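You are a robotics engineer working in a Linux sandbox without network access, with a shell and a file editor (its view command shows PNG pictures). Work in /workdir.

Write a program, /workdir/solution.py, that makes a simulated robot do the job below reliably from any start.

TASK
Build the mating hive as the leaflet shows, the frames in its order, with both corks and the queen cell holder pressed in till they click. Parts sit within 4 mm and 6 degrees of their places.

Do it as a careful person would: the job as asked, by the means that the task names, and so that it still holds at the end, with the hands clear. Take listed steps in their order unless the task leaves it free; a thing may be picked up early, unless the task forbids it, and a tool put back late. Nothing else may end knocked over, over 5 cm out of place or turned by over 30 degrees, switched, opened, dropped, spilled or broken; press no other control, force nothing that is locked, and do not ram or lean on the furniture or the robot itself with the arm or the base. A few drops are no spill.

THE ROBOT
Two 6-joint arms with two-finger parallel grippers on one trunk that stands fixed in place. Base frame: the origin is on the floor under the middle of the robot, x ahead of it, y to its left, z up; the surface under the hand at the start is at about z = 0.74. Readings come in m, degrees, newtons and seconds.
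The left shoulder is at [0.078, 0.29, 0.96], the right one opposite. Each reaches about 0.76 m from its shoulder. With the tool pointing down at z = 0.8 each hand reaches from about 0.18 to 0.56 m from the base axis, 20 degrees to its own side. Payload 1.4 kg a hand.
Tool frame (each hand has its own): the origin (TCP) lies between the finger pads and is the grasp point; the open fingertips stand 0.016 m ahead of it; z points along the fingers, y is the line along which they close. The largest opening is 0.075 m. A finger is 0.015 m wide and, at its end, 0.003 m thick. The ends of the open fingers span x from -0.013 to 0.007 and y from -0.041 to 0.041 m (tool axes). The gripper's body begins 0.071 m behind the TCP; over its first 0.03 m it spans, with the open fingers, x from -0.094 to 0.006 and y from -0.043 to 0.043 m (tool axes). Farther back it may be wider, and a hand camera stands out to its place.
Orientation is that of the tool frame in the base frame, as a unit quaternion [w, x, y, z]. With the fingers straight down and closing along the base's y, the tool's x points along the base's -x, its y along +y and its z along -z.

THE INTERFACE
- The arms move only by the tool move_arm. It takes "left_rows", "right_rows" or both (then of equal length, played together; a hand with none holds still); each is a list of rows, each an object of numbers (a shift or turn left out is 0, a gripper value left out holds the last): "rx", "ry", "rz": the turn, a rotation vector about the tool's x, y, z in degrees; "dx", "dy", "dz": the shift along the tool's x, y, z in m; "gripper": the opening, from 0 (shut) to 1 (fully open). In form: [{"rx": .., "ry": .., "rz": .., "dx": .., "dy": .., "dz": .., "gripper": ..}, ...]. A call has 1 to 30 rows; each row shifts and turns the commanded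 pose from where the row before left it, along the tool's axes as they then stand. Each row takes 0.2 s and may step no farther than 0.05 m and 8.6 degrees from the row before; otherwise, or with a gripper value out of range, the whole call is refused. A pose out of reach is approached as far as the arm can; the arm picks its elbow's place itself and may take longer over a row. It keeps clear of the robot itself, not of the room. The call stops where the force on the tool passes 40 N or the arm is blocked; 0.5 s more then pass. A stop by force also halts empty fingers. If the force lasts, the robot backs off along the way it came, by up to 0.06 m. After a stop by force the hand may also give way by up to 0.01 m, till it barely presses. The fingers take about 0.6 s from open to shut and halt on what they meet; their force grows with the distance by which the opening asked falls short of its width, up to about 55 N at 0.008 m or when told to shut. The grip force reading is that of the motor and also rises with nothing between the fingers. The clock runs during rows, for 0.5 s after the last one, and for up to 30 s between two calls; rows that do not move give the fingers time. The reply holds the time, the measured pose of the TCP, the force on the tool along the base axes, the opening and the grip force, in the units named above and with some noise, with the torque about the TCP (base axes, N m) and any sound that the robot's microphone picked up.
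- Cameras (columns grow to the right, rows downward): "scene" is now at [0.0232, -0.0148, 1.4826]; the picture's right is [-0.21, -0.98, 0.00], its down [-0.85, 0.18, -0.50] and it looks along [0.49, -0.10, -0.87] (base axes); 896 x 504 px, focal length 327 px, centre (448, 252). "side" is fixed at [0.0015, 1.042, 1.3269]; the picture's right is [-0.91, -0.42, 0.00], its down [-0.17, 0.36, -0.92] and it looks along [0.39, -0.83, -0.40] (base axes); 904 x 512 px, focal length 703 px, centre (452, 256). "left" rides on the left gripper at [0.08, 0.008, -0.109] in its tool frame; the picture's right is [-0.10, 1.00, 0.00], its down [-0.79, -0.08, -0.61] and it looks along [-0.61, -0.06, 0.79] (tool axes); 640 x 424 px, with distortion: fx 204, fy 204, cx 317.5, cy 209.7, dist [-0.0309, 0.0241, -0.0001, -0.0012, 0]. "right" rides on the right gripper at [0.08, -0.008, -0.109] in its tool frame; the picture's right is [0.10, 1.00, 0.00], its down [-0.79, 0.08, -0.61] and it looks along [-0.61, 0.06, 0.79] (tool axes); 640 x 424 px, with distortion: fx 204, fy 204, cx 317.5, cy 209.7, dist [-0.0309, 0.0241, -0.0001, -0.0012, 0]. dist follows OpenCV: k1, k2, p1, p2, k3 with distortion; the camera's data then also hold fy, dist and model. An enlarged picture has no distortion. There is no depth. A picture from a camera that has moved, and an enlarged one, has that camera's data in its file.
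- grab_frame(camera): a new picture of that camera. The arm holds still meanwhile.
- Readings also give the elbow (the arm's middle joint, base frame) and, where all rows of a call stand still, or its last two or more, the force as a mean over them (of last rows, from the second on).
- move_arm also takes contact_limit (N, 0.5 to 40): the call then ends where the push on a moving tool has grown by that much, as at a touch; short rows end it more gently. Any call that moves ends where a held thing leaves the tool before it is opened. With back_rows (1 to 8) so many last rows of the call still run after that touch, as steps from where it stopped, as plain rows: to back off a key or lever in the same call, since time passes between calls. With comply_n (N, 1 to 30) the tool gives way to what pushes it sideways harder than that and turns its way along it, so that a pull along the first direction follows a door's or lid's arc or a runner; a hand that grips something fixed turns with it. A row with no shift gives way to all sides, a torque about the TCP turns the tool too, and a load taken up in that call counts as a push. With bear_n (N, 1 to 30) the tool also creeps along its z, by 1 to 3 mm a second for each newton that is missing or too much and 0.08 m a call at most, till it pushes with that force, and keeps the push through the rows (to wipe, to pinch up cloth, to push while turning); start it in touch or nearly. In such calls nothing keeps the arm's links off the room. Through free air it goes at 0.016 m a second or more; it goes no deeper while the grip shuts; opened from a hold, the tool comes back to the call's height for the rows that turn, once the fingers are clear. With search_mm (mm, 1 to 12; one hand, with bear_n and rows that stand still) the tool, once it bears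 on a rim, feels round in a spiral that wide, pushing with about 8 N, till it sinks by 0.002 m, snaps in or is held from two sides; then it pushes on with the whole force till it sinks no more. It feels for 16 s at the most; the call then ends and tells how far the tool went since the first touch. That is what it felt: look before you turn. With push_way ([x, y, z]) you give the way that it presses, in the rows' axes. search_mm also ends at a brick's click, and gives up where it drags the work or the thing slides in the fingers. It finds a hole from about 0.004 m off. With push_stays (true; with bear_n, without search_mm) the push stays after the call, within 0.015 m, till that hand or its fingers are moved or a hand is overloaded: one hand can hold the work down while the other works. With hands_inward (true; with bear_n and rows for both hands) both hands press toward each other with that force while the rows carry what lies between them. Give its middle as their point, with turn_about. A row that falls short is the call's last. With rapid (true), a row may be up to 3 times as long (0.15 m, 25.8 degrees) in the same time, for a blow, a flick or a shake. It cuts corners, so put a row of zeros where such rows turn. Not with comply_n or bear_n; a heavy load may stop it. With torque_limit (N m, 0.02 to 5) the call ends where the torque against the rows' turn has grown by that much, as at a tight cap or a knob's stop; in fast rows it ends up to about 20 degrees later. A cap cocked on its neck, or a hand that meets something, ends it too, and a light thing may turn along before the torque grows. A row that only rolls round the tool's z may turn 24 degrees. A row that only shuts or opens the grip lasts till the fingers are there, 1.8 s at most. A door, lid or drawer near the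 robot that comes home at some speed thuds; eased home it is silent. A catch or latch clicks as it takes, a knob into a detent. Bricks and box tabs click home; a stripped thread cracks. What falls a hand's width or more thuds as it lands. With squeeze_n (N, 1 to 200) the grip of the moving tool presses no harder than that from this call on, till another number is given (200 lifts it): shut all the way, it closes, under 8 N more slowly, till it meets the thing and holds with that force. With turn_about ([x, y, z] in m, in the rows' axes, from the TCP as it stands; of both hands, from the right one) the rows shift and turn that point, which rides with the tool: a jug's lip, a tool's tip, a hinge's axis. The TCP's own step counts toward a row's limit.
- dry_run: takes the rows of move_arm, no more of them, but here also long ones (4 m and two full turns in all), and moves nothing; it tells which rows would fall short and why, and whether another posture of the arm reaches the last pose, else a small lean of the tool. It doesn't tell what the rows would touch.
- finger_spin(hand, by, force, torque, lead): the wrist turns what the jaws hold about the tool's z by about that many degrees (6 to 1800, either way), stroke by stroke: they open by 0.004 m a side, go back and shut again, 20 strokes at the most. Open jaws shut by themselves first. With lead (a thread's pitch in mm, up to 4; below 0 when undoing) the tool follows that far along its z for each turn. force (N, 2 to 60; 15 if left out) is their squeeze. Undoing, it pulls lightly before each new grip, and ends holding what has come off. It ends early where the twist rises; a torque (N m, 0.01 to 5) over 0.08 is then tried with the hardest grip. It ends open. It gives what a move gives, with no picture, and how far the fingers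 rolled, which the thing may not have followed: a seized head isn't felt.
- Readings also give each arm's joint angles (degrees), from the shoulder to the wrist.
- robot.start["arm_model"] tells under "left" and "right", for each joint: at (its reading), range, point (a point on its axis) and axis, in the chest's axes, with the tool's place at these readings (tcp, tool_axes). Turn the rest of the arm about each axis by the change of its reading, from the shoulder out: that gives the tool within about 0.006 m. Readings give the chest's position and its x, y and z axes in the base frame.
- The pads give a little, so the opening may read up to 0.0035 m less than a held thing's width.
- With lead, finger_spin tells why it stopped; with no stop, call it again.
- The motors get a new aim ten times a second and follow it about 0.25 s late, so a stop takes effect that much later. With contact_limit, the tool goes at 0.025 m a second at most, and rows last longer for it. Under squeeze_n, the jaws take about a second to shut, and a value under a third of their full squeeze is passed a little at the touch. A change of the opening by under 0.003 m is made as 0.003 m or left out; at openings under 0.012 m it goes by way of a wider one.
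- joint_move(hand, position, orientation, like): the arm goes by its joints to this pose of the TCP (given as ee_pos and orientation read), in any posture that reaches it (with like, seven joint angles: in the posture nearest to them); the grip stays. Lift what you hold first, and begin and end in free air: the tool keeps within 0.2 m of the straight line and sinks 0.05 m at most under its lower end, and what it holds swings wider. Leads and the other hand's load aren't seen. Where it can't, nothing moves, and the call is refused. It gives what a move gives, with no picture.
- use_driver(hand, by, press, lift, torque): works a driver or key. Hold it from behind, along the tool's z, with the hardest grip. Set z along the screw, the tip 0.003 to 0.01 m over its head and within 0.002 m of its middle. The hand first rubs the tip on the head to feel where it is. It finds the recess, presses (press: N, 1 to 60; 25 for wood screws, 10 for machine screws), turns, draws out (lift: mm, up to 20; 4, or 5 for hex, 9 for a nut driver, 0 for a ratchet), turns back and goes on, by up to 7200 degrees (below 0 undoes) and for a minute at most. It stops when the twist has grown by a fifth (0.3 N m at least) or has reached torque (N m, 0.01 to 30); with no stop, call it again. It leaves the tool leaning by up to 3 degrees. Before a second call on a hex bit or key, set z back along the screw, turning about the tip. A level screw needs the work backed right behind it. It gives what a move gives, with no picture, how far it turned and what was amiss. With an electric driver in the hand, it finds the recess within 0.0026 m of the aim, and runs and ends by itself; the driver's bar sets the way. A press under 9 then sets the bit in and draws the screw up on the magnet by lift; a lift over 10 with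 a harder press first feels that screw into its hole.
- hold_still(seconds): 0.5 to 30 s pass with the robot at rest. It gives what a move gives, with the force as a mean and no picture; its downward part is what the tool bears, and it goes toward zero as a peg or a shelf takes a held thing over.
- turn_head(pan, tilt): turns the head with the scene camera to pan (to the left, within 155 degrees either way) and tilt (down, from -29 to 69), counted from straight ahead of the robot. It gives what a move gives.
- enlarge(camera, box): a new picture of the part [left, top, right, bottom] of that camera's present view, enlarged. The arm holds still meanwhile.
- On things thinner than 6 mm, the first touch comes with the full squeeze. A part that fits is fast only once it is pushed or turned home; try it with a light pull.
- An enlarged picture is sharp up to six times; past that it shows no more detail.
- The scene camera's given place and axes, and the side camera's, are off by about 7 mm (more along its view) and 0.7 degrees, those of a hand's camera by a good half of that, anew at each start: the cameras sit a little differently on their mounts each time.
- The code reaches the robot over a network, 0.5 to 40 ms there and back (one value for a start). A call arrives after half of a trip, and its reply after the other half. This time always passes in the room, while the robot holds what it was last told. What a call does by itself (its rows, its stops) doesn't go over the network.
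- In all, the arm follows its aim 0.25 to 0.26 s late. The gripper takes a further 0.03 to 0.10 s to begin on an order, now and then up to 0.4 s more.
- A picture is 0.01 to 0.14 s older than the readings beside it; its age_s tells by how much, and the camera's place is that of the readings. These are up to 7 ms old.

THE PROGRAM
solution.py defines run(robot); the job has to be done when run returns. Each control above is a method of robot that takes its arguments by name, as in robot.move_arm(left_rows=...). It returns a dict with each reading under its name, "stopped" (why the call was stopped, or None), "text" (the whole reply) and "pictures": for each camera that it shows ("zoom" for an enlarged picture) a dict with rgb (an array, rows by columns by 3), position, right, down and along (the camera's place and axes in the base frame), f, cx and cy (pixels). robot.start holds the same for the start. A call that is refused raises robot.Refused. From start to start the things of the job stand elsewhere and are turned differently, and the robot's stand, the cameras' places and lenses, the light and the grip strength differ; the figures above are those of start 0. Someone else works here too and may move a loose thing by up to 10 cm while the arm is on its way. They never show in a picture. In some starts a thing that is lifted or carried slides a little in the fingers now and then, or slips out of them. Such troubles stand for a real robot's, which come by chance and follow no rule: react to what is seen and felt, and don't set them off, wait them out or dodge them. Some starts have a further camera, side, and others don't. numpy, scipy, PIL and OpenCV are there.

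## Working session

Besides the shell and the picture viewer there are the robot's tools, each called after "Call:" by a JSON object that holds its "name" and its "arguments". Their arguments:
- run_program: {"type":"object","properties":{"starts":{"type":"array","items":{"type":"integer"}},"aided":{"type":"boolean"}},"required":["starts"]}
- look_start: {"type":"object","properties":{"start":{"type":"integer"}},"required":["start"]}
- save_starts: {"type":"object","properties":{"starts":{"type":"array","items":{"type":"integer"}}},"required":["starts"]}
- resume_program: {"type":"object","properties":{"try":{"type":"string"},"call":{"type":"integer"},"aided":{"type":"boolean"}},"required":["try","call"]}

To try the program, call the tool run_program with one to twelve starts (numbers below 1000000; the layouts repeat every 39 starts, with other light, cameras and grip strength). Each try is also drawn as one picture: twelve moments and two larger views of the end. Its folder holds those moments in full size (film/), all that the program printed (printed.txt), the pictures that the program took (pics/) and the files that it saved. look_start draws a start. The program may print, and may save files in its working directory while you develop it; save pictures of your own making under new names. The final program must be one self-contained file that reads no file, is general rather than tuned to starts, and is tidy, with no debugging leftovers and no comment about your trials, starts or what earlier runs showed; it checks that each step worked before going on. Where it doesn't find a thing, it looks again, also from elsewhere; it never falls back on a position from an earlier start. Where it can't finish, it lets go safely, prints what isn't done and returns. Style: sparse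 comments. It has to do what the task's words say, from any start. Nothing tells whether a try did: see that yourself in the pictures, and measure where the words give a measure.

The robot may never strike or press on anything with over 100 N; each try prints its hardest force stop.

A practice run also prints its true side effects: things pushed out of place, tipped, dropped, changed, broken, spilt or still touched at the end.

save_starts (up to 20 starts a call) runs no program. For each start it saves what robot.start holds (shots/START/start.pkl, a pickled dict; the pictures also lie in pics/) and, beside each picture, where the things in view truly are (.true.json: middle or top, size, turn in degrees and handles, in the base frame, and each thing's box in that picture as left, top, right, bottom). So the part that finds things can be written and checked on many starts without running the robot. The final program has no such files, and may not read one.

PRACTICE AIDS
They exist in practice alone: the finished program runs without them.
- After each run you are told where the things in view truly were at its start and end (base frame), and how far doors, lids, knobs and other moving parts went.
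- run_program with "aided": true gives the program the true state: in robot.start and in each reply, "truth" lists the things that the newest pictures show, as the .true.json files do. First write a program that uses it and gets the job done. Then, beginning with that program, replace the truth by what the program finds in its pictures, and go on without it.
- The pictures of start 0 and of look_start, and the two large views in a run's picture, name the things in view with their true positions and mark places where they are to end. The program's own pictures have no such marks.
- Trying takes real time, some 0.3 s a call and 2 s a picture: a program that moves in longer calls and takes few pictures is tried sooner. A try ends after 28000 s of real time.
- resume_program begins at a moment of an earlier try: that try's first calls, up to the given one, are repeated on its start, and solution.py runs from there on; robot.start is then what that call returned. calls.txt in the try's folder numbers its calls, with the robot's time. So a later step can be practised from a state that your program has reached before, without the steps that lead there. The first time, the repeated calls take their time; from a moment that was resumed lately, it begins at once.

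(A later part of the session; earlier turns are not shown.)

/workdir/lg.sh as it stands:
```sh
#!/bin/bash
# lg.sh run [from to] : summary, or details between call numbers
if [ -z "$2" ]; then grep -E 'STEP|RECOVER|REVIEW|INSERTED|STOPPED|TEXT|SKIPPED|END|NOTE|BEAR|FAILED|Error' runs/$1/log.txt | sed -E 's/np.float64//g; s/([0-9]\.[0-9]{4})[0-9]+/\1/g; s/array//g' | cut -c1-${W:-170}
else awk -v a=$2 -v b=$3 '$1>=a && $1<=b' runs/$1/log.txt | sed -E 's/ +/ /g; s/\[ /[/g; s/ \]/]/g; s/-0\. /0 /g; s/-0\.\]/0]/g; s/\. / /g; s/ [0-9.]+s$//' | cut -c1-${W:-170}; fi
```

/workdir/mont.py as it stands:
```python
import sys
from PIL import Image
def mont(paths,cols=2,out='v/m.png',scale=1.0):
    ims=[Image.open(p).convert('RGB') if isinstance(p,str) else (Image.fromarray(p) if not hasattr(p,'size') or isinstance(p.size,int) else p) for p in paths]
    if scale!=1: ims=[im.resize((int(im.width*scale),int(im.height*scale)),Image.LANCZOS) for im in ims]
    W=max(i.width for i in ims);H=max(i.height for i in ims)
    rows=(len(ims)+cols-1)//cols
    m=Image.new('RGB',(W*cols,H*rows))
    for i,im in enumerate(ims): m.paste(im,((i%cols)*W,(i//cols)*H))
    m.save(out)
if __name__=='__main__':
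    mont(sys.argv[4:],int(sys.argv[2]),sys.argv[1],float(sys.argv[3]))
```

Call:
{"name": "run_program", "arguments": {"starts": [0,2,3,5,6,8,9,15,17,18], "aided": true}}

```text
start 0: the program ran to its end; ended at 1617 s after 771 calls; force stops 0; side effects: none; picture: runs/014_start0/film.png
truly, at the start (base frame, m): side wall middle [0.623, 0.151, 0.794], turned -88.0 degrees; side wall middle [0.671, 0.153, 0.794], turned -88.0 degrees; entrance wall middle [0.571, 0.088, 0.794], turned -88.0 degrees; entrance slide middle [0.391, -0.379, 0.744], turned -140.0 degrees; vent wall middle [0.567, 0.212, 0.794], turned -88.0 degrees; vent slide middle [0.316, -0.211, 0.744], turned -149.0 degrees; frame feeder middle [0.402, 0.154, 0.792], turned -92.0 degrees; honey frame middle [0.406, 0.262, 0.792], turned -92.0 degrees; dark comb frame middle [0.399, 0.082, 0.792], turned -92.0 degrees; dark comb frame middle [0.408, 0.334, 0.792], turned -92.0 degrees; dark comb frame middle [0.403, 0.19, 0.792], turned -92.0 degrees; honey frame middle [0.4, 0.118, 0.792], turned -92.0 degrees; wax sheet frame middle [0.407, 0.298, 0.792], turned -92.0 degrees; dummy board middle [0.404, 0.226, 0.792], turned -92.0 degrees; crown board middle [0.387, -0.598, 0.753], turned 98.0 degrees; hive roof middle [0.572, -0.547, 0.776], turned -90.0 degrees
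truly, at the end (base frame, m): side wall middle [0.593, -0.14, 0.81], turned 89.0 degrees; side wall middle [0.479, -0.136, 0.81], turned -91.0 degrees; entrance wall middle [0.57, 0.088, 0.794], turned -88.0 degrees; entrance slide middle [0.391, -0.379, 0.744], turned -140.0 degrees; vent wall middle [0.567, 0.212, 0.794], turned -88.0 degrees; vent slide middle [0.316, -0.211, 0.744], turned -149.0 degrees; frame feeder middle [0.402, 0.154, 0.792], turned -92.0 degrees; honey frame middle [0.406, 0.262, 0.792], turned -92.0 degrees; dark comb frame middle [0.399, 0.082, 0.792], turned -92.0 degrees; dark comb frame middle [0.408, 0.334, 0.792], turned -92.0 degrees; dark comb frame middle [0.403, 0.19, 0.792], turned -92.0 degrees; honey frame middle [0.4, 0.118, 0.792], turned -92.0 degrees; wax sheet frame middle [0.407, 0.298, 0.792], turned -92.0 degrees; dummy board middle [0.404, 0.226, 0.792], turned -92.0 degrees; crown board middle [0.537, -0.137, 0.869], turned 89.0 degrees; hive roof middle [0.536, -0.139, 0.894], turned 90.0 degrees
SKIPPED roof

start 2: the program ran to its end; ended at 195 s after 83 calls; force stops 0; side effects: none; picture: runs/014_start2/film.png
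truly, at the start (base frame, m): side wall middle [0.553, 0.175, 0.794], turned -97.0 degrees; side wall middle [0.6, 0.169, 0.794], turned -97.0 degrees; entrance wall middle [0.492, 0.12, 0.794], turned -97.0 degrees; entrance slide middle [0.256, -0.014, 0.744], turned -124.0 degrees; vent wall middle [0.507, 0.243, 0.794], turned -97.0 degrees; vent slide middle [0.268, -0.244, 0.744], turned -86.0 degrees; frame feeder middle [0.347, 0.142, 0.792], turned -88.0 degrees; honey frame middle [0.344, 0.25, 0.792], turned -88.0 degrees; dark comb frame middle [0.35, 0.07, 0.792], turned -88.0 degrees; dark comb frame middle [0.342, 0.322, 0.792], turned -88.0 degrees; dark comb frame middle [0.346, 0.178, 0.792], turned -88.0 degrees; honey frame middle [0.349, 0.106, 0.792], turned -88.0 degrees; wax sheet frame middle [0.343, 0.286, 0.792], turned -88.0 degrees; dummy board middle [0.345, 0.214, 0.792], turned -88.0 degrees; crown board middle [0.363, -0.475, 0.753], turned -105.0 degrees; hive roof middle [0.637, -0.534, 0.776], turned -43.0 degrees
truly, at the end (base frame, m): side wall middle [0.553, 0.175, 0.794], turned -97.0 degrees; side wall middle [0.6, 0.169, 0.794], turned -97.0 degrees; entrance wall middle [0.492, 0.12, 0.794], turned -97.0 degrees; entrance slide middle [0.256, -0.014, 0.744], turned -124.0 degrees; vent wall middle [0.507, 0.243, 0.794], turned -97.0 degrees; vent slide middle [0.268, -0.244, 0.744], turned -86.0 degrees; frame feeder middle [0.347, 0.142, 0.792], turned -88.0 degrees; honey frame middle [0.344, 0.25, 0.792], turned -88.0 degrees; dark comb frame middle [0.35, 0.07, 0.792], turned -88.0 degrees; dark comb frame middle [0.342, 0.322, 0.792], turned -88.0 degrees; dark comb frame middle [0.346, 0.178, 0.792], turned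 -88.0 degrees; honey frame middle [0.349, 0.106, 0.792], turned -88.0 degrees; wax sheet frame middle [0.343, 0.286, 0.792], turned -88.0 degrees; dummy board middle [0.345, 0.214, 0.792], turned -88.0 degrees; crown board middle [0.363, -0.475, 0.753], turned -105.0 degrees; hive roof middle [0.637, -0.534, 0.776], turned -43.0 degrees
FAILED TypeError('Value after * must be an iterable, not NoneType')

start 3: the program ran to its end; ended at 1154 s after 476 calls; force stops 0; side effects: none; picture: runs/014_start3/film.png
truly, at the start (base frame, m): side wall middle [0.465, 0.172, 0.794], turned -99.0 degrees; side wall middle [0.513, 0.165, 0.794], turned -99.0 degrees; entrance wall middle [0.402, 0.119, 0.794], turned -99.0 degrees; entrance slide middle [0.331, -0.093, 0.744], turned 82.0 degrees; vent wall middle [0.422, 0.242, 0.794], turned -99.0 degrees; vent slide middle [0.205, -0.252, 0.744], turned -3.0 degrees; frame feeder middle [0.264, 0.148, 0.792], turned -95.0 degrees; honey frame middle [0.273, 0.256, 0.792], turned -95.0 degrees; dark comb frame middle [0.259, 0.076, 0.792], turned -95.0 degrees; dark comb frame middle [0.279, 0.327, 0.792], turned -95.0 degrees; dark comb frame middle [0.267, 0.184, 0.792], turned -95.0 degrees; honey frame middle [0.262, 0.112, 0.792], turned -95.0 degrees; wax sheet frame middle [0.276, 0.291, 0.792], turned -95.0 degrees; dummy board middle [0.27, 0.22, 0.792], turned -95.0 degrees; crown board middle [0.298, -0.483, 0.753], turned -90.0 degrees; hive roof middle [0.536, -0.485, 0.776], turned -174.0 degrees
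truly, at the end (base frame, m): side wall middle [0.384, -0.138, 0.81], turned -90.0 degrees; side wall middle [0.497, -0.138, 0.81], turned -90.0 degrees; entrance wall middle [0.402, 0.12, 0.794], turned -99.0 degrees; entrance slide middle [0.331, -0.093, 0.744], turned 82.0 degrees; vent wall middle [0.421, 0.242, 0.794], turned -99.0 degrees; vent slide middle [0.177, -0.186, 0.751], turned 141.0 degrees; frame feeder middle [0.264, 0.148, 0.792], turned -95.0 degrees; honey frame middle [0.273, 0.256, 0.792], turned -95.0 degrees; dark comb frame middle [0.259, 0.076, 0.792], turned -95.0 degrees; dark comb frame middle [0.279, 0.327, 0.792], turned -95.0 degrees; dark comb frame middle [0.267, 0.184, 0.792], turned -95.0 degrees; honey frame middle [0.262, 0.112, 0.792], turned -95.0 degrees; wax sheet frame middle [0.276, 0.291, 0.792], turned -95.0 degrees; dummy board middle [0.27, 0.22, 0.792], turned -95.0 degrees; crown board middle [0.441, -0.139, 0.87], turned -90.0 degrees; hive roof middle [0.536, -0.485, 0.776], turned -174.0 degrees
FAILED TypeError('Value after * must be an iterable, not NoneType')

start 5: the program ran to its end; ended at 148 s after 57 calls; force stops 0; side effects: none; picture: runs/014_start5/film.png
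truly, at the start (base frame, m): side wall middle [0.563, 0.022, 0.794], turned -85.0 degrees; side wall middle [0.61, 0.026, 0.794], turned -85.0 degrees; entrance wall middle [0.514, -0.045, 0.794], turned -85.0 degrees; entrance slide middle [0.366, -0.405, 0.744], turned 178.0 degrees; vent wall middle [0.504, 0.079, 0.794], turned -85.0 degrees; vent slide middle [0.268, -0.361, 0.744], turned -78.0 degrees; frame feeder middle [0.243, -0.043, 0.78], turned -9.0 degrees; honey frame middle [0.348, 0.129, 0.792], turned -87.0 degrees; dark comb frame middle [0.358, -0.051, 0.792], turned -87.0 degrees; dark comb frame middle [0.344, 0.2, 0.792], turned -87.0 degrees; dark comb frame middle [0.352, 0.057, 0.792], turned -87.0 degrees; honey frame middle [0.356, -0.015, 0.792], turned -87.0 degrees; wax sheet frame middle [0.346, 0.164, 0.792], turned -87.0 degrees; dummy board middle [0.35, 0.093, 0.792], turned -87.0 degrees; crown board middle [0.384, -0.614, 0.753], turned -80.0 degrees; hive roof middle [0.649, -0.726, 0.776], turned 48.0 degrees
truly, at the end (base frame, m): side wall middle [0.563, 0.022, 0.794], turned -85.0 degrees; side wall middle [0.61, 0.026, 0.794], turned -85.0 degrees; entrance wall middle [0.514, -0.045, 0.794], turned -85.0 degrees; entrance slide middle [0.366, -0.405, 0.744], turned 178.0 degrees; vent wall middle [0.504, 0.079, 0.794], turned -85.0 degrees; vent slide middle [0.268, -0.361, 0.744], turned -78.0 degrees; frame feeder middle [0.243, -0.043, 0.78], turned -9.0 degrees; honey frame middle [0.348, 0.129, 0.792], turned -87.0 degrees; dark comb frame middle [0.358, -0.051, 0.792], turned -87.0 degrees; dark comb frame middle [0.344, 0.2, 0.792], turned -87.0 degrees; dark comb frame middle [0.352, 0.057, 0.792],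 turned -87.0 degrees; honey frame middle [0.356, -0.015, 0.792], turned -87.0 degrees; wax sheet frame middle [0.346, 0.164, 0.792], turned -87.0 degrees; dummy board middle [0.35, 0.093, 0.792], turned -87.0 degrees; crown board middle [0.384, -0.614, 0.753], turned -80.0 degrees; hive roof middle [0.649, -0.726, 0.776], turned 48.0 degrees
FAILED TypeError('Value after * must be an iterable, not NoneType')

start 6: the program ran to its end; ended at 156 s after 55 calls; force stops 0; side effects: none; picture: runs/014_start6/film.png
truly, at the start (base frame, m): side wall middle [0.622, 0.108, 0.794], turned -102.0 degrees; side wall middle [0.669, 0.099, 0.794], turned -102.0 degrees; entrance wall middle [0.556, 0.059, 0.794], turned -102.0 degrees; entrance slide middle [0.4, -0.387, 0.744], turned 164.0 degrees; vent wall middle [0.582, 0.18, 0.794], turned -102.0 degrees; vent slide middle [0.37, -0.21, 0.744], turned -179.0 degrees; frame feeder middle [0.432, 0.097, 0.792], turned -84.0 degrees; honey frame middle [0.42, 0.204, 0.792], turned -84.0 degrees; dark comb frame middle [0.44, 0.025, 0.792], turned -84.0 degrees; dark comb frame middle [0.412, 0.276, 0.792], turned -84.0 degrees; dark comb frame middle [0.428, 0.133, 0.792], turned -84.0 degrees; honey frame middle [0.436, 0.061, 0.792], turned -84.0 degrees; wax sheet frame middle [0.416, 0.24, 0.792], turned -84.0 degrees; dummy board middle [0.424, 0.168, 0.792], turned -84.0 degrees; crown board middle [0.423, -0.566, 0.753], turned -82.0 degrees; hive roof middle [0.638, -0.573, 0.776], turned -92.0 degrees
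truly, at the end (base frame, m): side wall middle [0.622, 0.108, 0.794], turned -102.0 degrees; side wall middle [0.669, 0.099, 0.794], turned -102.0 degrees; entrance wall middle [0.556, 0.059, 0.794], turned -102.0 degrees; entrance slide middle [0.4, -0.387, 0.744], turned 164.0 degrees; vent wall middle [0.582, 0.18, 0.794], turned -102.0 degrees; vent slide middle [0.37, -0.21, 0.744], turned -179.0 degrees; frame feeder middle [0.432, 0.097, 0.792], turned -84.0 degrees; honey frame middle [0.42, 0.204, 0.792], turned -84.0 degrees; dark comb frame middle [0.44, 0.025, 0.792], turned -84.0 degrees; dark comb frame middle [0.412, 0.276, 0.792], turned -84.0 degrees; dark comb frame middle [0.428, 0.133, 0.792], turned -84.0 degrees; honey frame middle [0.436, 0.061, 0.792], turned -84.0 degrees; wax sheet frame middle [0.416, 0.24, 0.792], turned -84.0 degrees; dummy board middle [0.424, 0.168, 0.792], turned -84.0 degrees; crown board middle [0.423, -0.566, 0.753], turned -82.0 degrees; hive roof middle [0.638, -0.573, 0.776], turned -92.0 degrees
FAILED TypeError('Value after * must be an iterable, not NoneType')

start 8: the program ran to its end; ended at 140 s after 57 calls; force stops 0; side effects: none; picture: runs/014_start8/film.png
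truly, at the start (base frame, m): side wall middle [0.501, 0.172, 0.794], turned -82.0 degrees; side wall middle [0.548, 0.179, 0.794], turned -82.0 degrees; entrance wall middle [0.457, 0.102, 0.794], turned -82.0 degrees; entrance slide middle [0.212, -0.118, 0.744], turned -175.0 degrees; vent wall middle [0.439, 0.225, 0.794], turned -82.0 degrees; vent slide middle [0.567, -0.167, 0.744], turned 68.0 degrees; frame feeder middle [0.243, -0.007, 0.78], turned -89.0 degrees; honey frame middle [0.251, 0.245, 0.792], turned -89.0 degrees; dark comb frame middle [0.253, 0.065, 0.792], turned -89.0 degrees; dark comb frame middle [0.25, 0.317, 0.792], turned -89.0 degrees; dark comb frame middle [0.252, 0.173, 0.792], turned -89.0 degrees; honey frame middle [0.253, 0.101, 0.792], turned -89.0 degrees; wax sheet frame middle [0.25, 0.281, 0.792], turned -89.0 degrees; dummy board middle [0.251, 0.209, 0.792], turned -89.0 degrees; crown board middle [0.286, -0.506, 0.753], turned -76.0 degrees; hive roof middle [0.506, -0.492, 0.776], turned -78.0 degrees
truly, at the end (base frame, m): side wall middle [0.501, 0.172, 0.794], turned -82.0 degrees; side wall middle [0.548, 0.179, 0.794], turned -82.0 degrees; entrance wall middle [0.457, 0.102, 0.794], turned -82.0 degrees; entrance slide middle [0.212, -0.118, 0.744], turned -175.0 degrees; vent wall middle [0.439, 0.225, 0.794], turned -82.0 degrees; vent slide middle [0.272, -0.322, 0.744], turned 174.0 degrees; frame feeder middle [0.243, -0.007, 0.78], turned -89.0 degrees; honey frame middle [0.251, 0.245, 0.792], turned -89.0 degrees; dark comb frame middle [0.253, 0.065, 0.792], turned -89.0 degrees; dark comb frame middle [0.25, 0.317, 0.792], turned -89.0 degrees; dark comb frame middle [0.252, 0.173, 0.792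], turned -89.0 degrees; honey frame middle [0.253, 0.101, 0.792], turned -89.0 degrees; wax sheet frame middle [0.25, 0.281, 0.792], turned -89.0 degrees; dummy board middle [0.251, 0.209, 0.792], turned -89.0 degrees; crown board middle [0.286, -0.506, 0.753], turned -76.0 degrees; hive roof middle [0.506, -0.492, 0.776], turned -78.0 degrees
FAILED TypeError('Value after * must be an iterable, not NoneType')

start 9: the program ran to its end; ended at 1073 s after 452 calls; force stops 1, the hardest at 41 N; side effects: hive entrance slide on the floor; picture: runs/014_start9/film.png
truly, at the start (base frame, m): side wall middle [0.627, 0.099, 0.794], turned -81.0 degrees; side wall middle [0.674, 0.106, 0.794], turned -81.0 degrees; entrance wall middle [0.583, 0.029, 0.794], turned -81.0 degrees; entrance slide middle [0.385, -0.355, 0.744], turned 115.0 degrees; vent wall middle [0.564, 0.152, 0.794], turned -81.0 degrees; vent slide middle [0.345, -0.017, 0.744], turned -148.0 degrees; frame feeder middle [0.451, 0.076, 0.792], turned -90.0 degrees; honey frame middle [0.451, 0.184, 0.792], turned -90.0 degrees; dark comb frame middle [0.452, 0.004, 0.792], turned -90.0 degrees; dark comb frame middle [0.451, 0.256, 0.792], turned -90.0 degrees; dark comb frame middle [0.451, 0.112, 0.792], turned -90.0 degrees; honey frame middle [0.451, 0.04, 0.792], turned -90.0 degrees; wax sheet frame middle [0.451, 0.22, 0.792], turned -90.0 degrees; dummy board middle [0.451, 0.148, 0.792], turned -90.0 degrees; crown board middle [0.49, -0.553, 0.753], turned -76.0 degrees; hive roof middle [0.697, -0.564, 0.776], turned -86.0 degrees
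truly, at the end (base frame, m): side wall middle [0.514, -0.38, 0.81], turned -128.0 degrees; side wall middle [0.425, -0.31, 0.81], turned -128.0 degrees; entrance wall middle [0.581, 0.029, 0.794], turned -81.0 degrees; entrance slide middle [0.625, -0.361, 0.01], turned 90.0 degrees; vent wall middle [0.562, 0.152, 0.794], turned -81.0 degrees; vent slide middle [0.345, -0.017, 0.744], turned -148.0 degrees; frame feeder middle [0.451, 0.076, 0.792], turned -90.0 degrees; honey frame middle [0.451, 0.184, 0.792], turned -90.0 degrees; dark comb frame middle [0.452, 0.004, 0.792], turned -90.0 degrees; dark comb frame middle [0.451, 0.256, 0.792], turned -90.0 degrees; dark comb frame middle [0.451, 0.112, 0.792], turned -90.0 degrees; honey frame middle [0.451, 0.04, 0.792], turned -90.0 degrees; wax sheet frame middle [0.451, 0.22, 0.792], turned -90.0 degrees; dummy board middle [0.451, 0.148, 0.792], turned -90.0 degrees; crown board middle [0.468, -0.345, 0.87], turned -128.0 degrees; hive roof middle [0.529, -0.52, 0.824], turned -1.0 degrees
SKIPPED holder
FAILED Snag(Snag('no clear way for the right arm'))

start 15: the program ran to its end; ended at 132 s after 54 calls; force stops 0; side effects: none; picture: runs/014_start15/film.png
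truly, at the start (base frame, m): side wall middle [0.485, 0.219, 0.794], turned -104.0 degrees; side wall middle [0.532, 0.208, 0.794], turned -104.0 degrees; entrance wall middle [0.418, 0.172, 0.794], turned -104.0 degrees; entrance slide middle [0.236, -0.14, 0.749], turned 150.0 degrees; vent wall middle [0.448, 0.293, 0.794], turned -104.0 degrees; vent slide middle [0.561, -0.019, 0.744], turned 132.0 degrees; frame feeder middle [0.243, 0.046, 0.78], turned -97.0 degrees; honey frame middle [0.283, 0.311, 0.792], turned -98.0 degrees; dark comb frame middle [0.257, 0.133, 0.792], turned -98.0 degrees; dark comb frame middle [0.293, 0.383, 0.792], turned -98.0 degrees; dark comb frame middle [0.273, 0.24, 0.792], turned -98.0 degrees; honey frame middle [0.262, 0.169, 0.792], turned -98.0 degrees; wax sheet frame middle [0.288, 0.347, 0.792], turned -98.0 degrees; dummy board middle [0.278, 0.276, 0.792], turned -98.0 degrees; crown board middle [0.303, -0.462, 0.753], turned -81.0 degrees; hive roof middle [0.562, -0.449, 0.776], turned -112.0 degrees
truly, at the end (base frame, m): side wall middle [0.485, 0.219, 0.794], turned -104.0 degrees; side wall middle [0.532, 0.208, 0.794], turned -104.0 degrees; entrance wall middle [0.418, 0.172, 0.794], turned -104.0 degrees; entrance slide middle [0.236, -0.14, 0.749], turned 150.0 degrees; vent wall middle [0.448, 0.293, 0.794], turned -104.0 degrees; vent slide middle [0.282, -0.286, 0.744], turned 162.0 degrees; frame feeder middle [0.243, 0.046, 0.78], turned -97.0 degrees; honey frame middle [0.283, 0.311, 0.792], turned -98.0 degrees; dark comb frame middle [0.257, 0.133, 0.792], turned -98.0 degrees; dark comb frame middle [0.293, 0.383, 0.792], turned -98.0 degrees; dark comb frame middle [0.273, 0.24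, 0.792], turned -98.0 degrees; honey frame middle [0.262, 0.169, 0.792], turned -98.0 degrees; wax sheet frame middle [0.288, 0.347, 0.792], turned -98.0 degrees; dummy board middle [0.278, 0.276, 0.792], turned -98.0 degrees; crown board middle [0.303, -0.462, 0.753], turned -81.0 degrees; hive roof middle [0.562, -0.449, 0.776], turned -112.0 degrees
FAILED TypeError('Value after * must be an iterable, not NoneType')

start 17: the program ran to its end; ended at 135 s after 56 calls; force stops 0; side effects: none; picture: runs/014_start17/film.png
truly, at the start (base frame, m): side wall middle [0.606, 0.101, 0.794], turned -81.0 degrees; side wall middle [0.653, 0.109, 0.794], turned -81.0 degrees; entrance wall middle [0.563, 0.031, 0.794], turned -81.0 degrees; entrance slide middle [0.652, -0.321, 0.744], turned -171.0 degrees; vent wall middle [0.543, 0.153, 0.794], turned -81.0 degrees; vent slide middle [0.298, -0.163, 0.744], turned 99.0 degrees; frame feeder middle [0.406, 0.315, 0.78], turned 118.0 degrees; honey frame middle [0.39, 0.176, 0.792], turned -90.0 degrees; dark comb frame middle [0.39, -0.004, 0.792], turned -90.0 degrees; dark comb frame middle [0.39, 0.248, 0.792], turned -90.0 degrees; dark comb frame middle [0.39, 0.104, 0.792], turned -90.0 degrees; honey frame middle [0.39, 0.032, 0.792], turned -90.0 degrees; wax sheet frame middle [0.39, 0.212, 0.792], turned -90.0 degrees; dummy board middle [0.39, 0.14, 0.792], turned -90.0 degrees; crown board middle [0.364, -0.514, 0.753], turned -92.0 degrees; hive roof middle [0.569, -0.54, 0.776], turned -96.0 degrees
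truly, at the end (base frame, m): side wall middle [0.606, 0.101, 0.794], turned -81.0 degrees; side wall middle [0.653, 0.109, 0.794], turned -81.0 degrees; entrance wall middle [0.563, 0.031, 0.794], turned -81.0 degrees; entrance slide middle [0.652, -0.321, 0.744], turned -171.0 degrees; vent wall middle [0.543, 0.153, 0.794], turned -81.0 degrees; vent slide middle [0.298, -0.163, 0.744], turned 99.0 degrees; frame feeder middle [0.406, 0.315, 0.78], turned 118.0 degrees; honey frame middle [0.39, 0.176, 0.792], turned -90.0 degrees; dark comb frame middle [0.39, -0.004, 0.792], turned -90.0 degrees; dark comb frame middle [0.39, 0.248, 0.792], turned -90.0 degrees; dark comb frame middle [0.39, 0.104, 0.792], turned -90.0 degrees; honey frame middle [0.39, 0.032, 0.792], turned -90.0 degrees; wax sheet frame middle [0.39, 0.212, 0.792], turned -90.0 degrees; dummy board middle [0.39, 0.14, 0.792], turned -90.0 degrees; crown board middle [0.364, -0.514, 0.753], turned -92.0 degrees; hive roof middle [0.569, -0.54, 0.776], turned -96.0 degrees
FAILED TypeError('Value after * must be an iterable, not NoneType')

start 18: the program ran to its end; ended at 744 s after 329 calls; force stops 0; side effects: hive cork on the floor; picture: runs/014_start18/film.png
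truly, at the start (base frame, m): side wall middle [0.449, 0.207, 0.794], turned -101.0 degrees; side wall middle [0.496, 0.198, 0.794], turned -101.0 degrees; entrance wall middle [0.385, 0.156, 0.794], turned -101.0 degrees; entrance slide middle [0.234, -0.283, 0.744], turned 70.0 degrees; vent wall middle [0.408, 0.278, 0.794], turned -101.0 degrees; vent slide middle [0.257, -0.118, 0.747], turned -54.0 degrees; frame feeder middle [0.34, 0.369, 0.78], turned 91.0 degrees; honey frame middle [0.259, 0.232, 0.792], turned -88.0 degrees; dark comb frame middle [0.266, 0.052, 0.792], turned -88.0 degrees; dark comb frame middle [0.256, 0.304, 0.792], turned -88.0 degrees; dark comb frame middle [0.262, 0.16, 0.792], turned -88.0 degrees; honey frame middle [0.265, 0.088, 0.792], turned -88.0 degrees; wax sheet frame middle [0.257, 0.268, 0.792], turned -88.0 degrees; dummy board middle [0.26, 0.196, 0.792], turned -88.0 degrees; crown board middle [0.312, -0.481, 0.753], turned 91.0 degrees; hive roof middle [0.502, -0.508, 0.776], turned -82.0 degrees
truly, at the end (base frame, m): side wall middle [0.383, -0.139, 0.81], turned -90.0 degrees; side wall middle [0.498, -0.138, 0.81], turned 90.0 degrees; entrance wall middle [0.385, 0.156, 0.794], turned -101.0 degrees; entrance slide middle [0.234, -0.283, 0.744], turned 70.0 degrees; vent wall middle [0.408, 0.278, 0.794], turned -101.0 degrees; vent slide middle [0.257, -0.118, 0.747], turned -54.0 degrees; frame feeder middle [0.34, 0.369, 0.78], turned 91.0 degrees; honey frame middle [0.259, 0.232, 0.792], turned -88.0 degrees; dark comb frame middle [0.266, 0.052, 0.792], turned -88.0 degrees; dark comb frame middle [0.256, 0.304, 0.792], turned -88.0 degrees; dark comb frame middle [0.262, 0.16, 0.792], turned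 -88.0 degrees; honey frame middle [0.265, 0.088, 0.792], turned -88.0 degrees; wax sheet frame middle [0.257, 0.268, 0.792], turned -88.0 degrees; dummy board middle [0.26, 0.196, 0.792], turned -88.0 degrees; crown board middle [0.36, -0.347, 0.83], turned 49.0 degrees; hive roof middle [0.502, -0.508, 0.776], turned -82.0 degrees
FAILED Snag(Snag('the hive is not where it was'))
```

```bash
cd /workdir; grep -A14 FAILED runs/014_start5/log.txt | cut -c1-170; for s in 0 9; do echo == $s; W=230 ./lg.sh 014_start$s; done
```

```text
  47 FAILED ^^^^^^^^
  File "solution.py", line 2299, in <genexpr>
    if not any(self.free(part, place, name) for part in hard):
               ~~~~~~~~~^^^^^^^^^^^^^^^^^^^
  File "solution.py", line 2276, in free
    self.fetch(part, plan)
    ~~~~~~~~~~^^^^^^^^^^^^
  File "solution.py", line 2509, in g
    r = f(*a, **k)
  File "solution.py", line 2239, in fetch
    self.look(arm, carry(arm.T, [(0.06, 0.12, 0.06), (0.06, -0.12, 0.06), (0, 0, 0)]))
    ~~~~~~~~~^^^^^^^^^^^^^^^^^^^^^^^^^^^^^^^^^^^^^^^^^^^^^^^^^^^^^^^^^^^^^^^^^^^^^^^^^
  File "solution.py", line 2510, in g
    if after: after(c, r, *a, **k)
              ~~~~~^^^^^^^^^^^^^^^
== 0
  13 NOTE search [('tray', ([ 374.4, -146.6,  756.6]), ([ 0., -0.,  1.]), np.True_), ('holder', ([318.1,  -2.7, 749.7]), ([ 1. , -0. ,  0.2]), np.True_), ('cork', ([ 292.8, -284.9,  750.9]), ([-0.,  0.,  1.]), np.True_), ('entranc
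  33 NOTE prepare
  33 NOTE scan 
  33 STEP 0 side wall real 115s clock 81
  52 NOTE hand_over left 
  87 INSERTED 
  87 STEP 1 side wall real 268s clock 204
 119 INSERTED 
 119 STEP 14 crown board real 336s clock 274
 147 INSERTED 
 147 STEP 15 cork real 410s clock 340
 166 BEAR {'bear_n': 12, 'push_way': [0.8130, -0.0217, 0.5818], 'search_mm': 4} ["right joints allow a turn about the tool's z of: [50.0, -180.0]", 'the right tool went since the first touch: [0.0034, -0.0019, -0.0039]']
 170 INSERTED 
 170 NOTE press cork  [540.7 -49.3 868.2]
 177 BEAR {'bear_n': 30, 'push_way': [0.3430, 0.0053, 0.9393]} ["right joints allow a turn about the tool's z of: [120.0, -110.0]", 'heard: snap']
 179 STEP 16 cork real 504s clock 411
 196 BEAR {'bear_n': 25, 'push_way': [0.2344, -0.0027, 0.9721], 'search_mm': 4} ["right joints allow a turn about the tool's z of: [170.0, -60.0]", 'the right tool went since the first touch: [0.0004, -0.0003, 0.0]']
 200 INSERTED 
 200 NOTE press cork  [ 540.2 -215.7  867.5]
 208 BEAR {'bear_n': 30, 'push_way': [-0.1749, 0.0037, 0.9845]} ["right joints allow a turn about the tool's z of: [10.0, -230.0]", 'heard: snap']
 210 STEP 17 holder real 604s clock 487
 224 NOTE set_down left 
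 255 BEAR {'bear_n': 12, 'push_way': [0.9603, 0.0123, 0.2784], 'search_mm': 4} ["left joints allow a turn about the tool's z of: [140.0, -90.0]", 'the left tool went since the first touch: [-0.0017, 0.0011, -0.0006]']
 259 INSERTED 
 259 NOTE press holder  [ 539.2 -130.9  857. ]
 262 TEXT left hand out of reach, approached as far as the arm can: row 7 (row 7: joint 4 at its end (1 is at the shoulder); short by 0.008 m and 1.0 degrees)
 271 BEAR {'bear_n': 30, 'push_way': [-0.1740, -0.0019, 0.9847]} ["right joints allow a turn about the tool's z of: [70.0, 0.0]", 'heard: snap']
 273 STEP 18 roof real 775s clock 638
 320 RECOVER NoneType: None []
 331 NOTE search [] missing []
 331 REVIEW missing [] []
 380 RECOVER NoneType: None []
 391 NOTE search [] missing []
 391 REVIEW missing [] []
 444 RECOVER NoneType: None []
 455 NOTE search [] missing []
 455 REVIEW missing [] []
 502 RECOVER NoneType: None []
 513 NOTE search [] missing []
 513 REVIEW missing [] []
 571 RECOVER NoneType: None []
 582 NOTE search [] missing []
 582 REVIEW missing [] []
 629 RECOVER NoneType: None []
 640 NOTE search [] missing []
 640 REVIEW missing [] []
 703 RECOVER NoneType: None []
 714 NOTE search [] missing []
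 714 REVIEW missing [] []
 769 SKIPPED roof the roof does not sit at its place
 769 NOTE finish
 771 END real 2671s [('roof', ([ 536.8, -130.7,  894.9])), ('hive', ([ 537.4, -145.5,  803.9]))]
== 9
  13 NOTE search [('holder', ([ 396.4, -135.3,  751.3]), ([ 1., -0., -0.]), np.True_), ('tray', ([ 437.7, -199.7,  755.9]), ([0., 0., 1.]), np.True_), ('entrance slide', ([ 397.9, -350.7,  744.7]), ([-0. ,  0.9,  0.3]), np.True_),
  33 NOTE prepare
  33 NOTE scan 
  33 NOTE shove hive   [ 603.2 -201.2  804. ]
  33 NOTE slide drag 3.9196 right [-39.3  -1.3   0.    0.    0.    0. ]
  55 NOTE search [('crown board', ([ 503.5, -548.1,  755.8]), ([0., 0., 1.]), np.True_)] missing []
  55 REVIEW missing [] [('roof', ([ 714.4, -563.6,  776. ])), ('hive', ([ 579.9, -204.5,  804.9])), ('crown board', ([ 503.5, -548.1,  755.8]))]
  55 NOTE shove hive   [ 579.9 -204.5  804.9]
  55 NOTE slide drag 7.4341 left [-18.1   1.8   0.    0.    0.    0. ]
  78 NOTE search [] missing []
  78 REVIEW missing [] [('hive', ([ 568.8, -197.5,  804.9]))]
  78 NOTE shove hive   [ 568.8 -197.5  804.9]
  78 NOTE slide drag 4.5946 left [-8.4 -5.6  0.   0.   0.   0. ]
 101 NOTE search [] missing []
 101 REVIEW missing [] [('hive', ([ 568.3, -197.6,  804.9]))]
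 101 NOTE shove hive   [ 568.3 -197.6  804.9]
 101 NOTE slide drag 4.6232 left [-6.1 -2.5  0.   0.   0.   0. ]
 125 NOTE search [] missing []
 125 REVIEW missing [] [('hive', ([ 567.9, -197.1,  804.9]))]
 125 STEP 0 side wall real 333s clock 280
 159 INSERTED 
 159 STEP 1 side wall real 408s clock 344
 174 NOTE hand_over left 
 216 INSERTED 
 216 STEP 14 crown board real 583s clock 478
 251 INSERTED 
 251 STEP 15 cork real 668s clock 551
 266 RECOVER NoneType: None []
 277 NOTE search [] missing []
 277 REVIEW missing [] [('hive', ([ 566.9, -196.1,  805.3])), ('side wall', ([ 624. , -183.4,  812.7])), ('side wall', ([ 510.1, -180.7,  809.8])), ('crown board', ([ 565.2, -182.2,  870.8]))]
 280 RECOVER NoneType: None []
 289 BEAR {'bear_n': 25, 'push_way': [0.4272, 0.0082, 0.9041], 'search_mm': 4} ["right joints allow a turn about the tool's z of: [160.0, -80.0]", 'the right tool went since the first touch: [0.0002, 0.0005, -0.0001]']
 293 INSERTED 
 293 NOTE press cork  [571.9 -98.1 869.3]
 300 BEAR {'bear_n': 30, 'push_way': [0.3586, 0.0011, 0.9334]} ["right joints allow a turn about the tool's z of: [110.0, -120.0]", 'heard: snap']
 302 STEP 16 cork real 841s clock 674
 320 BEAR {'bear_n': 25, 'push_way': [0.2461, -0.0053, 0.9692], 'search_mm': 4} ["right joints allow a turn about the tool's z of: [80.0, -150.0]", 'the right tool went since the first touch: [0.0002, 0.0004, -0.0001]']
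 324 INSERTED 
 324 NOTE press cork  [ 568.4 -263.9  869.7]
 331 BEAR {'bear_n': 30, 'push_way': [-0.0053, -0.0025, 0.9999]} ["right joints allow a turn about the tool's z of: [10.0, -60.0]", 'heard: snap']
 333 STEP 17 holder real 942s clock 750
 353 BEAR {'bear_n': 12, 'push_way': [0.9685, -0.0013, 0.2486], 'search_mm': 4} ["right joints allow a turn about the tool's z of: [60.0, -100.0]", 'the right tool went since the first touch: [-0.0031, -0.0027, -0.0019]']
 355 RECOVER NoneType: None []
 356 RECOVER NoneType: None []
 357 RECOVER NoneType: None []
 358 RECOVER NoneType: None []
 359 RECOVER NoneType: None []
 360 RECOVER NoneType: None []
 361 RECOVER NoneType: None []
 362 SKIPPED holder out of reach of the right arm
 362 STEP 18 roof real 1047s clock 818
 362 NOTE shove roof   [ 710.9 -560.8  776.4]
 362 NOTE slide push 32.9912 right [ -3.2 -61.7   0.   -0.    0.   19.7]
 367 STOPPED stopped in row 2 (right hand): the force on the tool passed its limit at 41 N (the readings are from after the stop); the commanded pose is now the measured one
 367 RECOVER NoneType: None []
 371 TEXT right hand out of reach, approached as far as the arm can: row 12 (row 12: joint 4 at its end (1 is at the shoulder); short by 0.011 m and 2.0 degrees)
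 379 NOTE search [('entrance slide', ([ 378.5, -350.1,  747.7]), ([-0. ,  0.9,  0.4]), np.True_), ('holder', ([ 655.1, -385.2,  759.7]), ([ 0.,  0., -1.]), np.True_)] missing []
 379 REVIEW missing [] [('roof', ([ 714.1, -563.6,  776.7])), ('hive', ([ 510.1, -248.9,  805.1])), ('side wall', ([ 568.6, -252.1,  812. ])), ('side wall', ([ 459.6, -218.8,  810.2])), ('tray', ([ 419.7, -197.4,  753.4])), ('cork
 379 NOTE shove roof   [ 714.1 -563.6  776.7]
 379 NOTE slide push 35.6091 right [  0.4 -65.9   0.   -0.    0.   20. ]
 399 NOTE search [] missing []
 399 REVIEW missing [] [('roof', ([ 724.5, -628.4,  776.7]))]
 435 RECOVER NoneType: None []
 437 RECOVER NoneType: None []
 441 RECOVER NoneType: None []
 443 RECOVER NoneType: None []
 445 RECOVER NoneType: None []
 447 RECOVER NoneType: None []
 449 FAILED Traceback (most recent call last):
 449 NOTE finish
 450 NOTE put_aside right
 451 TEXT heard: thud, thud
 452 STOPPED stopped in row 19 (right hand): the held thing left the tool; the commanded pose is now the measured one
 452 END real 1542s [('roof', ([ 547.8, -528.7,  847. ])), ('hive', ([ 510.3, -253.2,  805.1]))]
```

View /workdir/runs/014_start0/film.png

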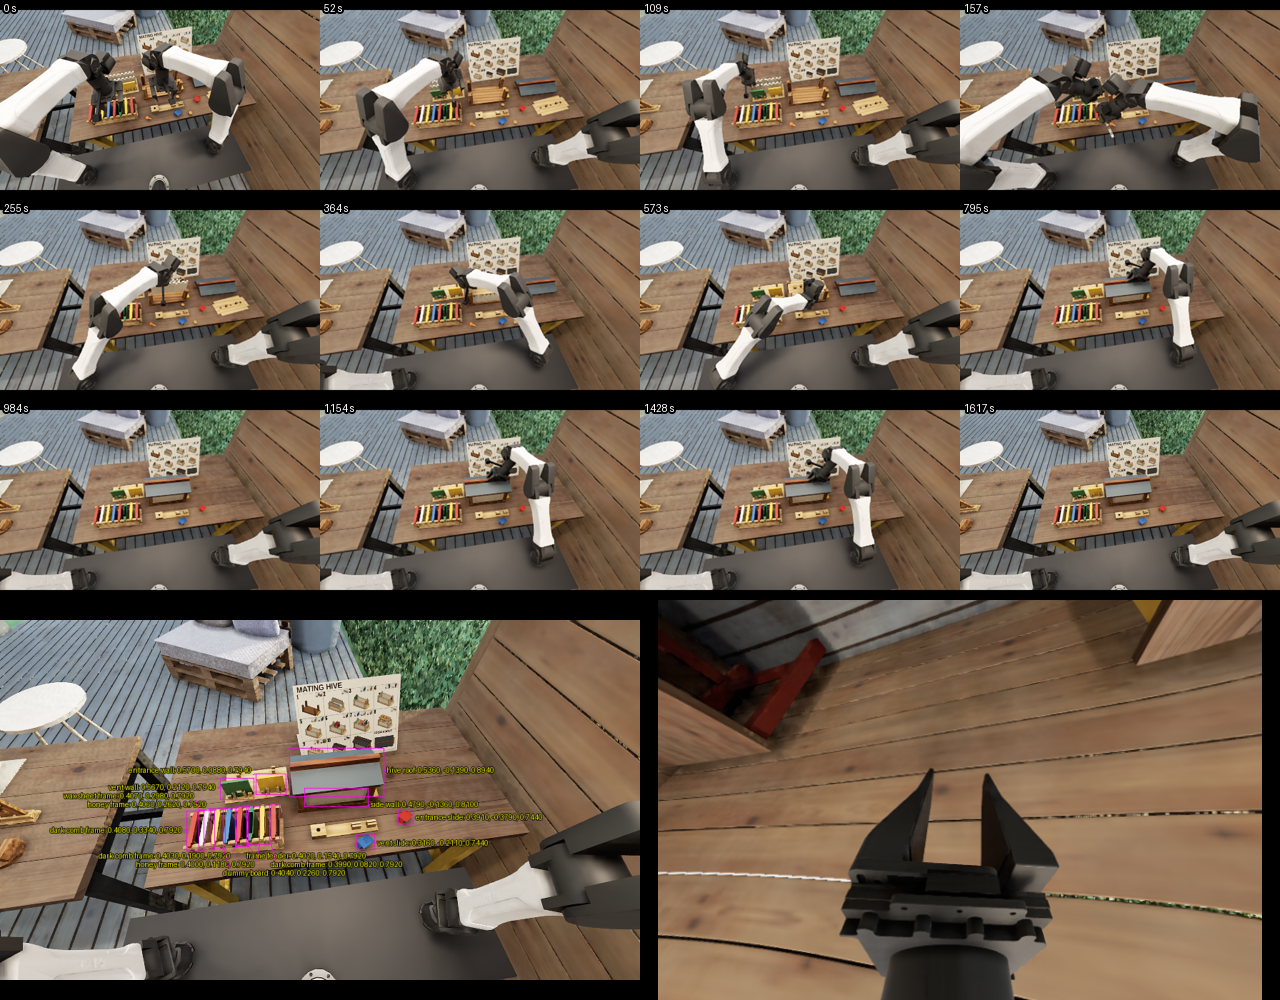

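```bash
cd /workdir; W=150 ./lg.sh 014_start0 273 320; ls runs/014_start0/film; du -sh runs; df -h . | tail -1
```

```text
 273 look r f516 arm[-0.6 0.8 0.7 -0.1 -0.2 0.1] m0.73 | holder 0.57/103 [-0.2 -0.3 0.7 0.2 -0.1 0.]
 273 STEP 18 roof real 775s clock 638
 273 PLAN roof right place 2.2 [0.3 0 62.4] y z [-0.5 0 -0.9] S [537.3 -131.5 843.9]
 274 go l [-110 0 65 85 90 0.] qerr [-0.4 1.4 -2.2 0.9 0.2 -0.9]
 275 grip r [38.] ->38.0
 276 go r [-13 66 39 68 116 -104.] qerr [0.2 4.9 -1 -1.5 -2.3 0.1]
 277 look r f368 arm[0.6 1.6 -2.5 0.6 -0.1 0.] m0.80 | roof 0.82/337 [-0.3 -0.1 -0.1 -0.2 0 0.2]
 278 go r [-13 66 45 61 117 -105.] qerr [0 -0.6 0.1 -0.2 0.1 0.3]
 279 look r f367 arm[0.1 -1.4 1 0 -0.1 -0.1] m0.98 | roof 1.00/316 [-0.2 0.4 -0.1 -0.1 0 0.]
 280 glide r err [-1.8 -0.7 -0.2 0 0.3 -0.2] F [-5.2 1.3 1.2]
 281 look r f368 arm[0.4 0.6 -0.1 0 -0.1 0.] m0.95 | roof 0.97/330 [0.1 -0.2 0 0 0 -0.1]
 282 grip r [30 22 17 0 0.] ->19.6
 283 glide r err [-3.2 1.8 -8.3 1.1 0.8 0] F [-0.4 0.6 -3.5]
 284 look r f367 arm[0 0 0 0 0 0.] m0.94 | held 0.96/446 [-0.2 0.1 0.7 0.1 0.4 0]
 287 go r [3 50 48 79 57 94.] qerr [0.1 -0.6 1.3 -0.5 1.7 0.5]
 288 look r f367 arm[0.3 -0.2 0.1 -0.1 -0.1 0.] m0.77 | hive 0.00/0 [0 0 0 0 0 0.] | held 0.78/445 [0.1 0 -0.1 0 0 0.1]
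 289 glide r err [0.1 0.6 -0.8 0.5 0 0.4] F [2.4 -0.3 -1.4]
 290 look r f368 arm[0.4 -0.6 0.3 0 -0.1 -0.1] m0.76 | hive 0.00/0 [0 0 0 0 0 0.] | held 0.73/444 [0.9 0.2 1.1 0.2 -0.2 0.1]
 292 look r f367 arm[0.1 -1.2 -0.7 -0.1 0.1 -0.1] m0.79 | hive 0.00/0 [0 0 0 0 0 0.] | held 0.82/442 [-1 -0.1 -1 -0.3 0.7 -0.1]
 293 glide r err [-0.7 1.9 15 1.2 -0.8 0.2] F [5.8 -5.2 18.6]
 294 look r f367 arm[0.8 -1.6 2.2 0.1 -0.2 -0.2] m0.81 | hive 0.00/0 [0 0 0 0 0 0.] | held 0.81/440 [-0.5 0 0 -0.8 1.5 -0.3]
 296 glide r err [0.5 -0.3 15.9 0 -0.5 -0.4] F [4.7 -3.9 23.6]
 297 look r f368 arm[0.3 0.2 2 0 -0.2 0.] m0.82 | hive 0.00/0 [0 0 0 0 0 0.] | held 0.81/442 [0.6 0 0.1 -0.5 -0.2 -0.3]
 299 glide r err [0.4 0.1 17.1 0.1 -0.4 -0.2] F [3.7 -4.9 23.]
 300 look r f368 arm[0.9 -0.3 1.2 0 -0.3 -0.1] m0.82 | hive 0.00/0 [0 0 0 0 0 0.] | held 0.79/442 [0.4 0.1 0.9 -0.2 0.2 -0.1]
 302 glide r err [0.3 -1.1 17.1 -0.1 -0.1 -0.3] F [3.9 -4.7 28.8]
 303 look r f367 arm[0.9 -0.2 1.6 0 -0.3 -0.1] m0.82 | hive 0.00/0 [0 0 0 0 0 0.] | held 0.80/440 [0.5 0.1 -0.4 0 -0.3 -0.1]
 305 glide r err [0.7 -0.8 18.2 0.2 -0.8 -0.6] F [4.2 -5.5 25.4]
 306 look r f367 arm[-0.4 -0.3 0 0 0.1 0.] m0.80 | hive 0.00/0 [0 0 0 0 0 0.] | held 0.75/442 [-0.3 -0.1 -0.1 -0.2 0.1 -0.1]
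 308 glide r err [0 -0.1 17.4 0.1 -0.1 -0.4] F [4 -5.8 26.8]
 309 look r f368 arm[0.4 -0.7 0.8 0 -0.1 -0.1] m0.83 | hive 0.00/0 [0 0 0 0 0 0.] | held 0.82/443 [0.5 0.1 0 0.3 -0.2 0.1]
 311 glide r err [0 -0.7 17.7 0.3 -0.5 -0.7] F [4.8 -6.4 25.6]
 312 look r f367 arm[0.1 -0.3 0.4 0 -0.1 0.] m0.81 | hive 0.00/0 [0 0 0 0 0 0.] | held 0.75/441 [-0.2 0 -0.1 -0.2 0.1 -0.1]
 314 glide r err [-0.3 -0.3 17.2 0.2 -0.3 -0.6] F [4.5 -5.5 25.8]
 315 look r f367 arm[0.5 -0.3 0.9 0 -0.1 -0.1] m0.80 | hive 0.00/0 [0 0 0 0 0 0.] | held 0.75/441 [-0.1 0 0 -0.1 0 -0.1]
 317 glide r err [0.7 0.2 1.7 0 0.2 -0.1] F [1.7 -5.5 3.3]
 318 grip r [22 38.] ->38.0
 319 glide r err [1.4 4.3 4.5 1 0.3 -0.2] F [-6.3 0.7 -1.6]
 319 before confirm [1.3 0.2 19.7 0.2 0.2 -0.8]
 320 look r f371 arm[-1.6 3.5 -3.1 0 0.4 0.4] m0.87 | roof 0.86/322 [0.5 1.4 7.1 -0.3 -0.3 0.]
 320 RECOVER NoneType: None []
00_0s.png
01_52s.png
02_109s.png
03_157s.png
04_255s.png
05_364s.png
06_573s.png
07_795s.png
08_984s.png
09_1154s.png
10_1428s.png
11_1617s.png
2.0G	runs
/dev/vda        252G  3.6G   78G   5% /
```

```bash
cd /workdir; ls runs | head -40 | tr '\n' ' '; ls runs/00[1-4]*/pics | head -80 | tr '\n' ' '; ls /tmp/*leaf* *leaf* 2>/dev/null; python3 mont.py /tmp/m.jpg 2 1 runs/014_start0/o0288.jpg runs/014_start0/o0320.jpg
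```

```text
002_start0 003_start0 004_start0 005_start0 006_start1 006_start4 006_start5 006_start7 006_start8 006_start9 007_start0 007_start1 007_start2 007_start3 007_start4 007_start5 007_start6 007_start7 007_start8 007_start9 008_start0 008_start3 009_start0 010_start3 011_start0 011_start1 011_start8 012_start0 012_start1 012_start8 013_start10 013_start11 013_start12 013_start13 013_start14 013_start15 013_start16 013_start17 013_start18 013_start19 runs/002_start0/pics: 000_left.json 000_left.png 000_right.json 000_right.png 000_scene.json 000_scene.png 000_side.json 000_side.png 005_scene.json 005_scene.png 006_zoom.json 006_zoom.png 007_zoom.json 007_zoom.png 008_zoom.json 008_zoom.png 009_zoom.json 009_zoom.png 010_zoom.json 010_zoom.png 011_zoom.json 011_zoom.png 012_zoom.json 012_zoom.png 013_zoom.json 013_zoom.png 014_zoom.json 014_zoom.png 015_zoom.json 015_zoom.png  runs/003_start0/pics: 000_left.json 000_left.png 000_right.json 000_right.png 000_scene.json 000_scene.png 000_side.json 000_side.png 005_scene.json 005_scene.png 006_side.json 006_side.png 007_zoom.json 007_zoom.png 008_zoom.json 008_zoom.png 009_zoom.json 009_zoom.png 010_zoom.json 010_zoom.png 011_zoom.json 011_zoom.png 012_zoom.json 012_zoom.png 013_zoom.json 013_zoom.png  runs/004_start0/pics: 000_left.json 000_left.png 000_right.json 000_right.png 000_scene.json 000_scene.png 000_side.json 000_side.png 005_scene.json 005_scene.png 006_side.json 006_side.png 007_zoom.json 007_zoom.png 008_zoom.json 008_zoom.png 009_zoom.json 009_zoom.png 010_zoom.json /tmp/leaf.jpg
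t_leaf.py
```

View /tmp/m.jpg

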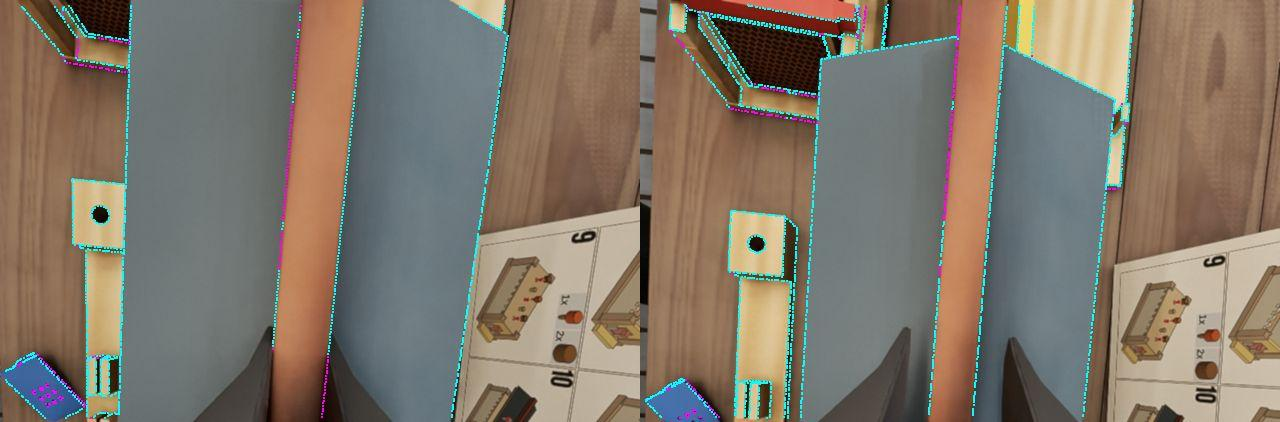

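```bash
cd /workdir; python3 mont.py /tmp/m.jpg 5 0.3 runs/002_start0/pics/*zoom.png runs/003_start0/pics/*zoom.png; sed -n 1,25p src/c_shapes.py | grep -A14 "def hive_shape"
```

```text
def hive_shape():
    solids = [block(280, 144, (0, 24), 'oak'), block((140, 168), 100, (8, 24), 'yellow')]
    for sx, sy in itertools.product(BOTH, BOTH):
        for xs, ys in (((115, 136), (48, 68)), ((110, 115), (62.6, 68)), ((110, 115), (42, 51.4)),
                       ((115, 119.4), (42, 48)), ((130.6, 136), (42, 48))):
            solids.append(block(span(sx, *xs), span(sy, *ys), (24, 128), 'oak'))
    return Shape(solids)


def board(xs, high, paint):
    """An upright board with a tapered foot."""
    (a, b), rings = xs, ((1.6, 0), (0, 3), (0, high))
    return Solid([(x, y, z) for d, z in rings for x in (a + d, b - d) for y in (d - 5, 5 - d)], paint)
```

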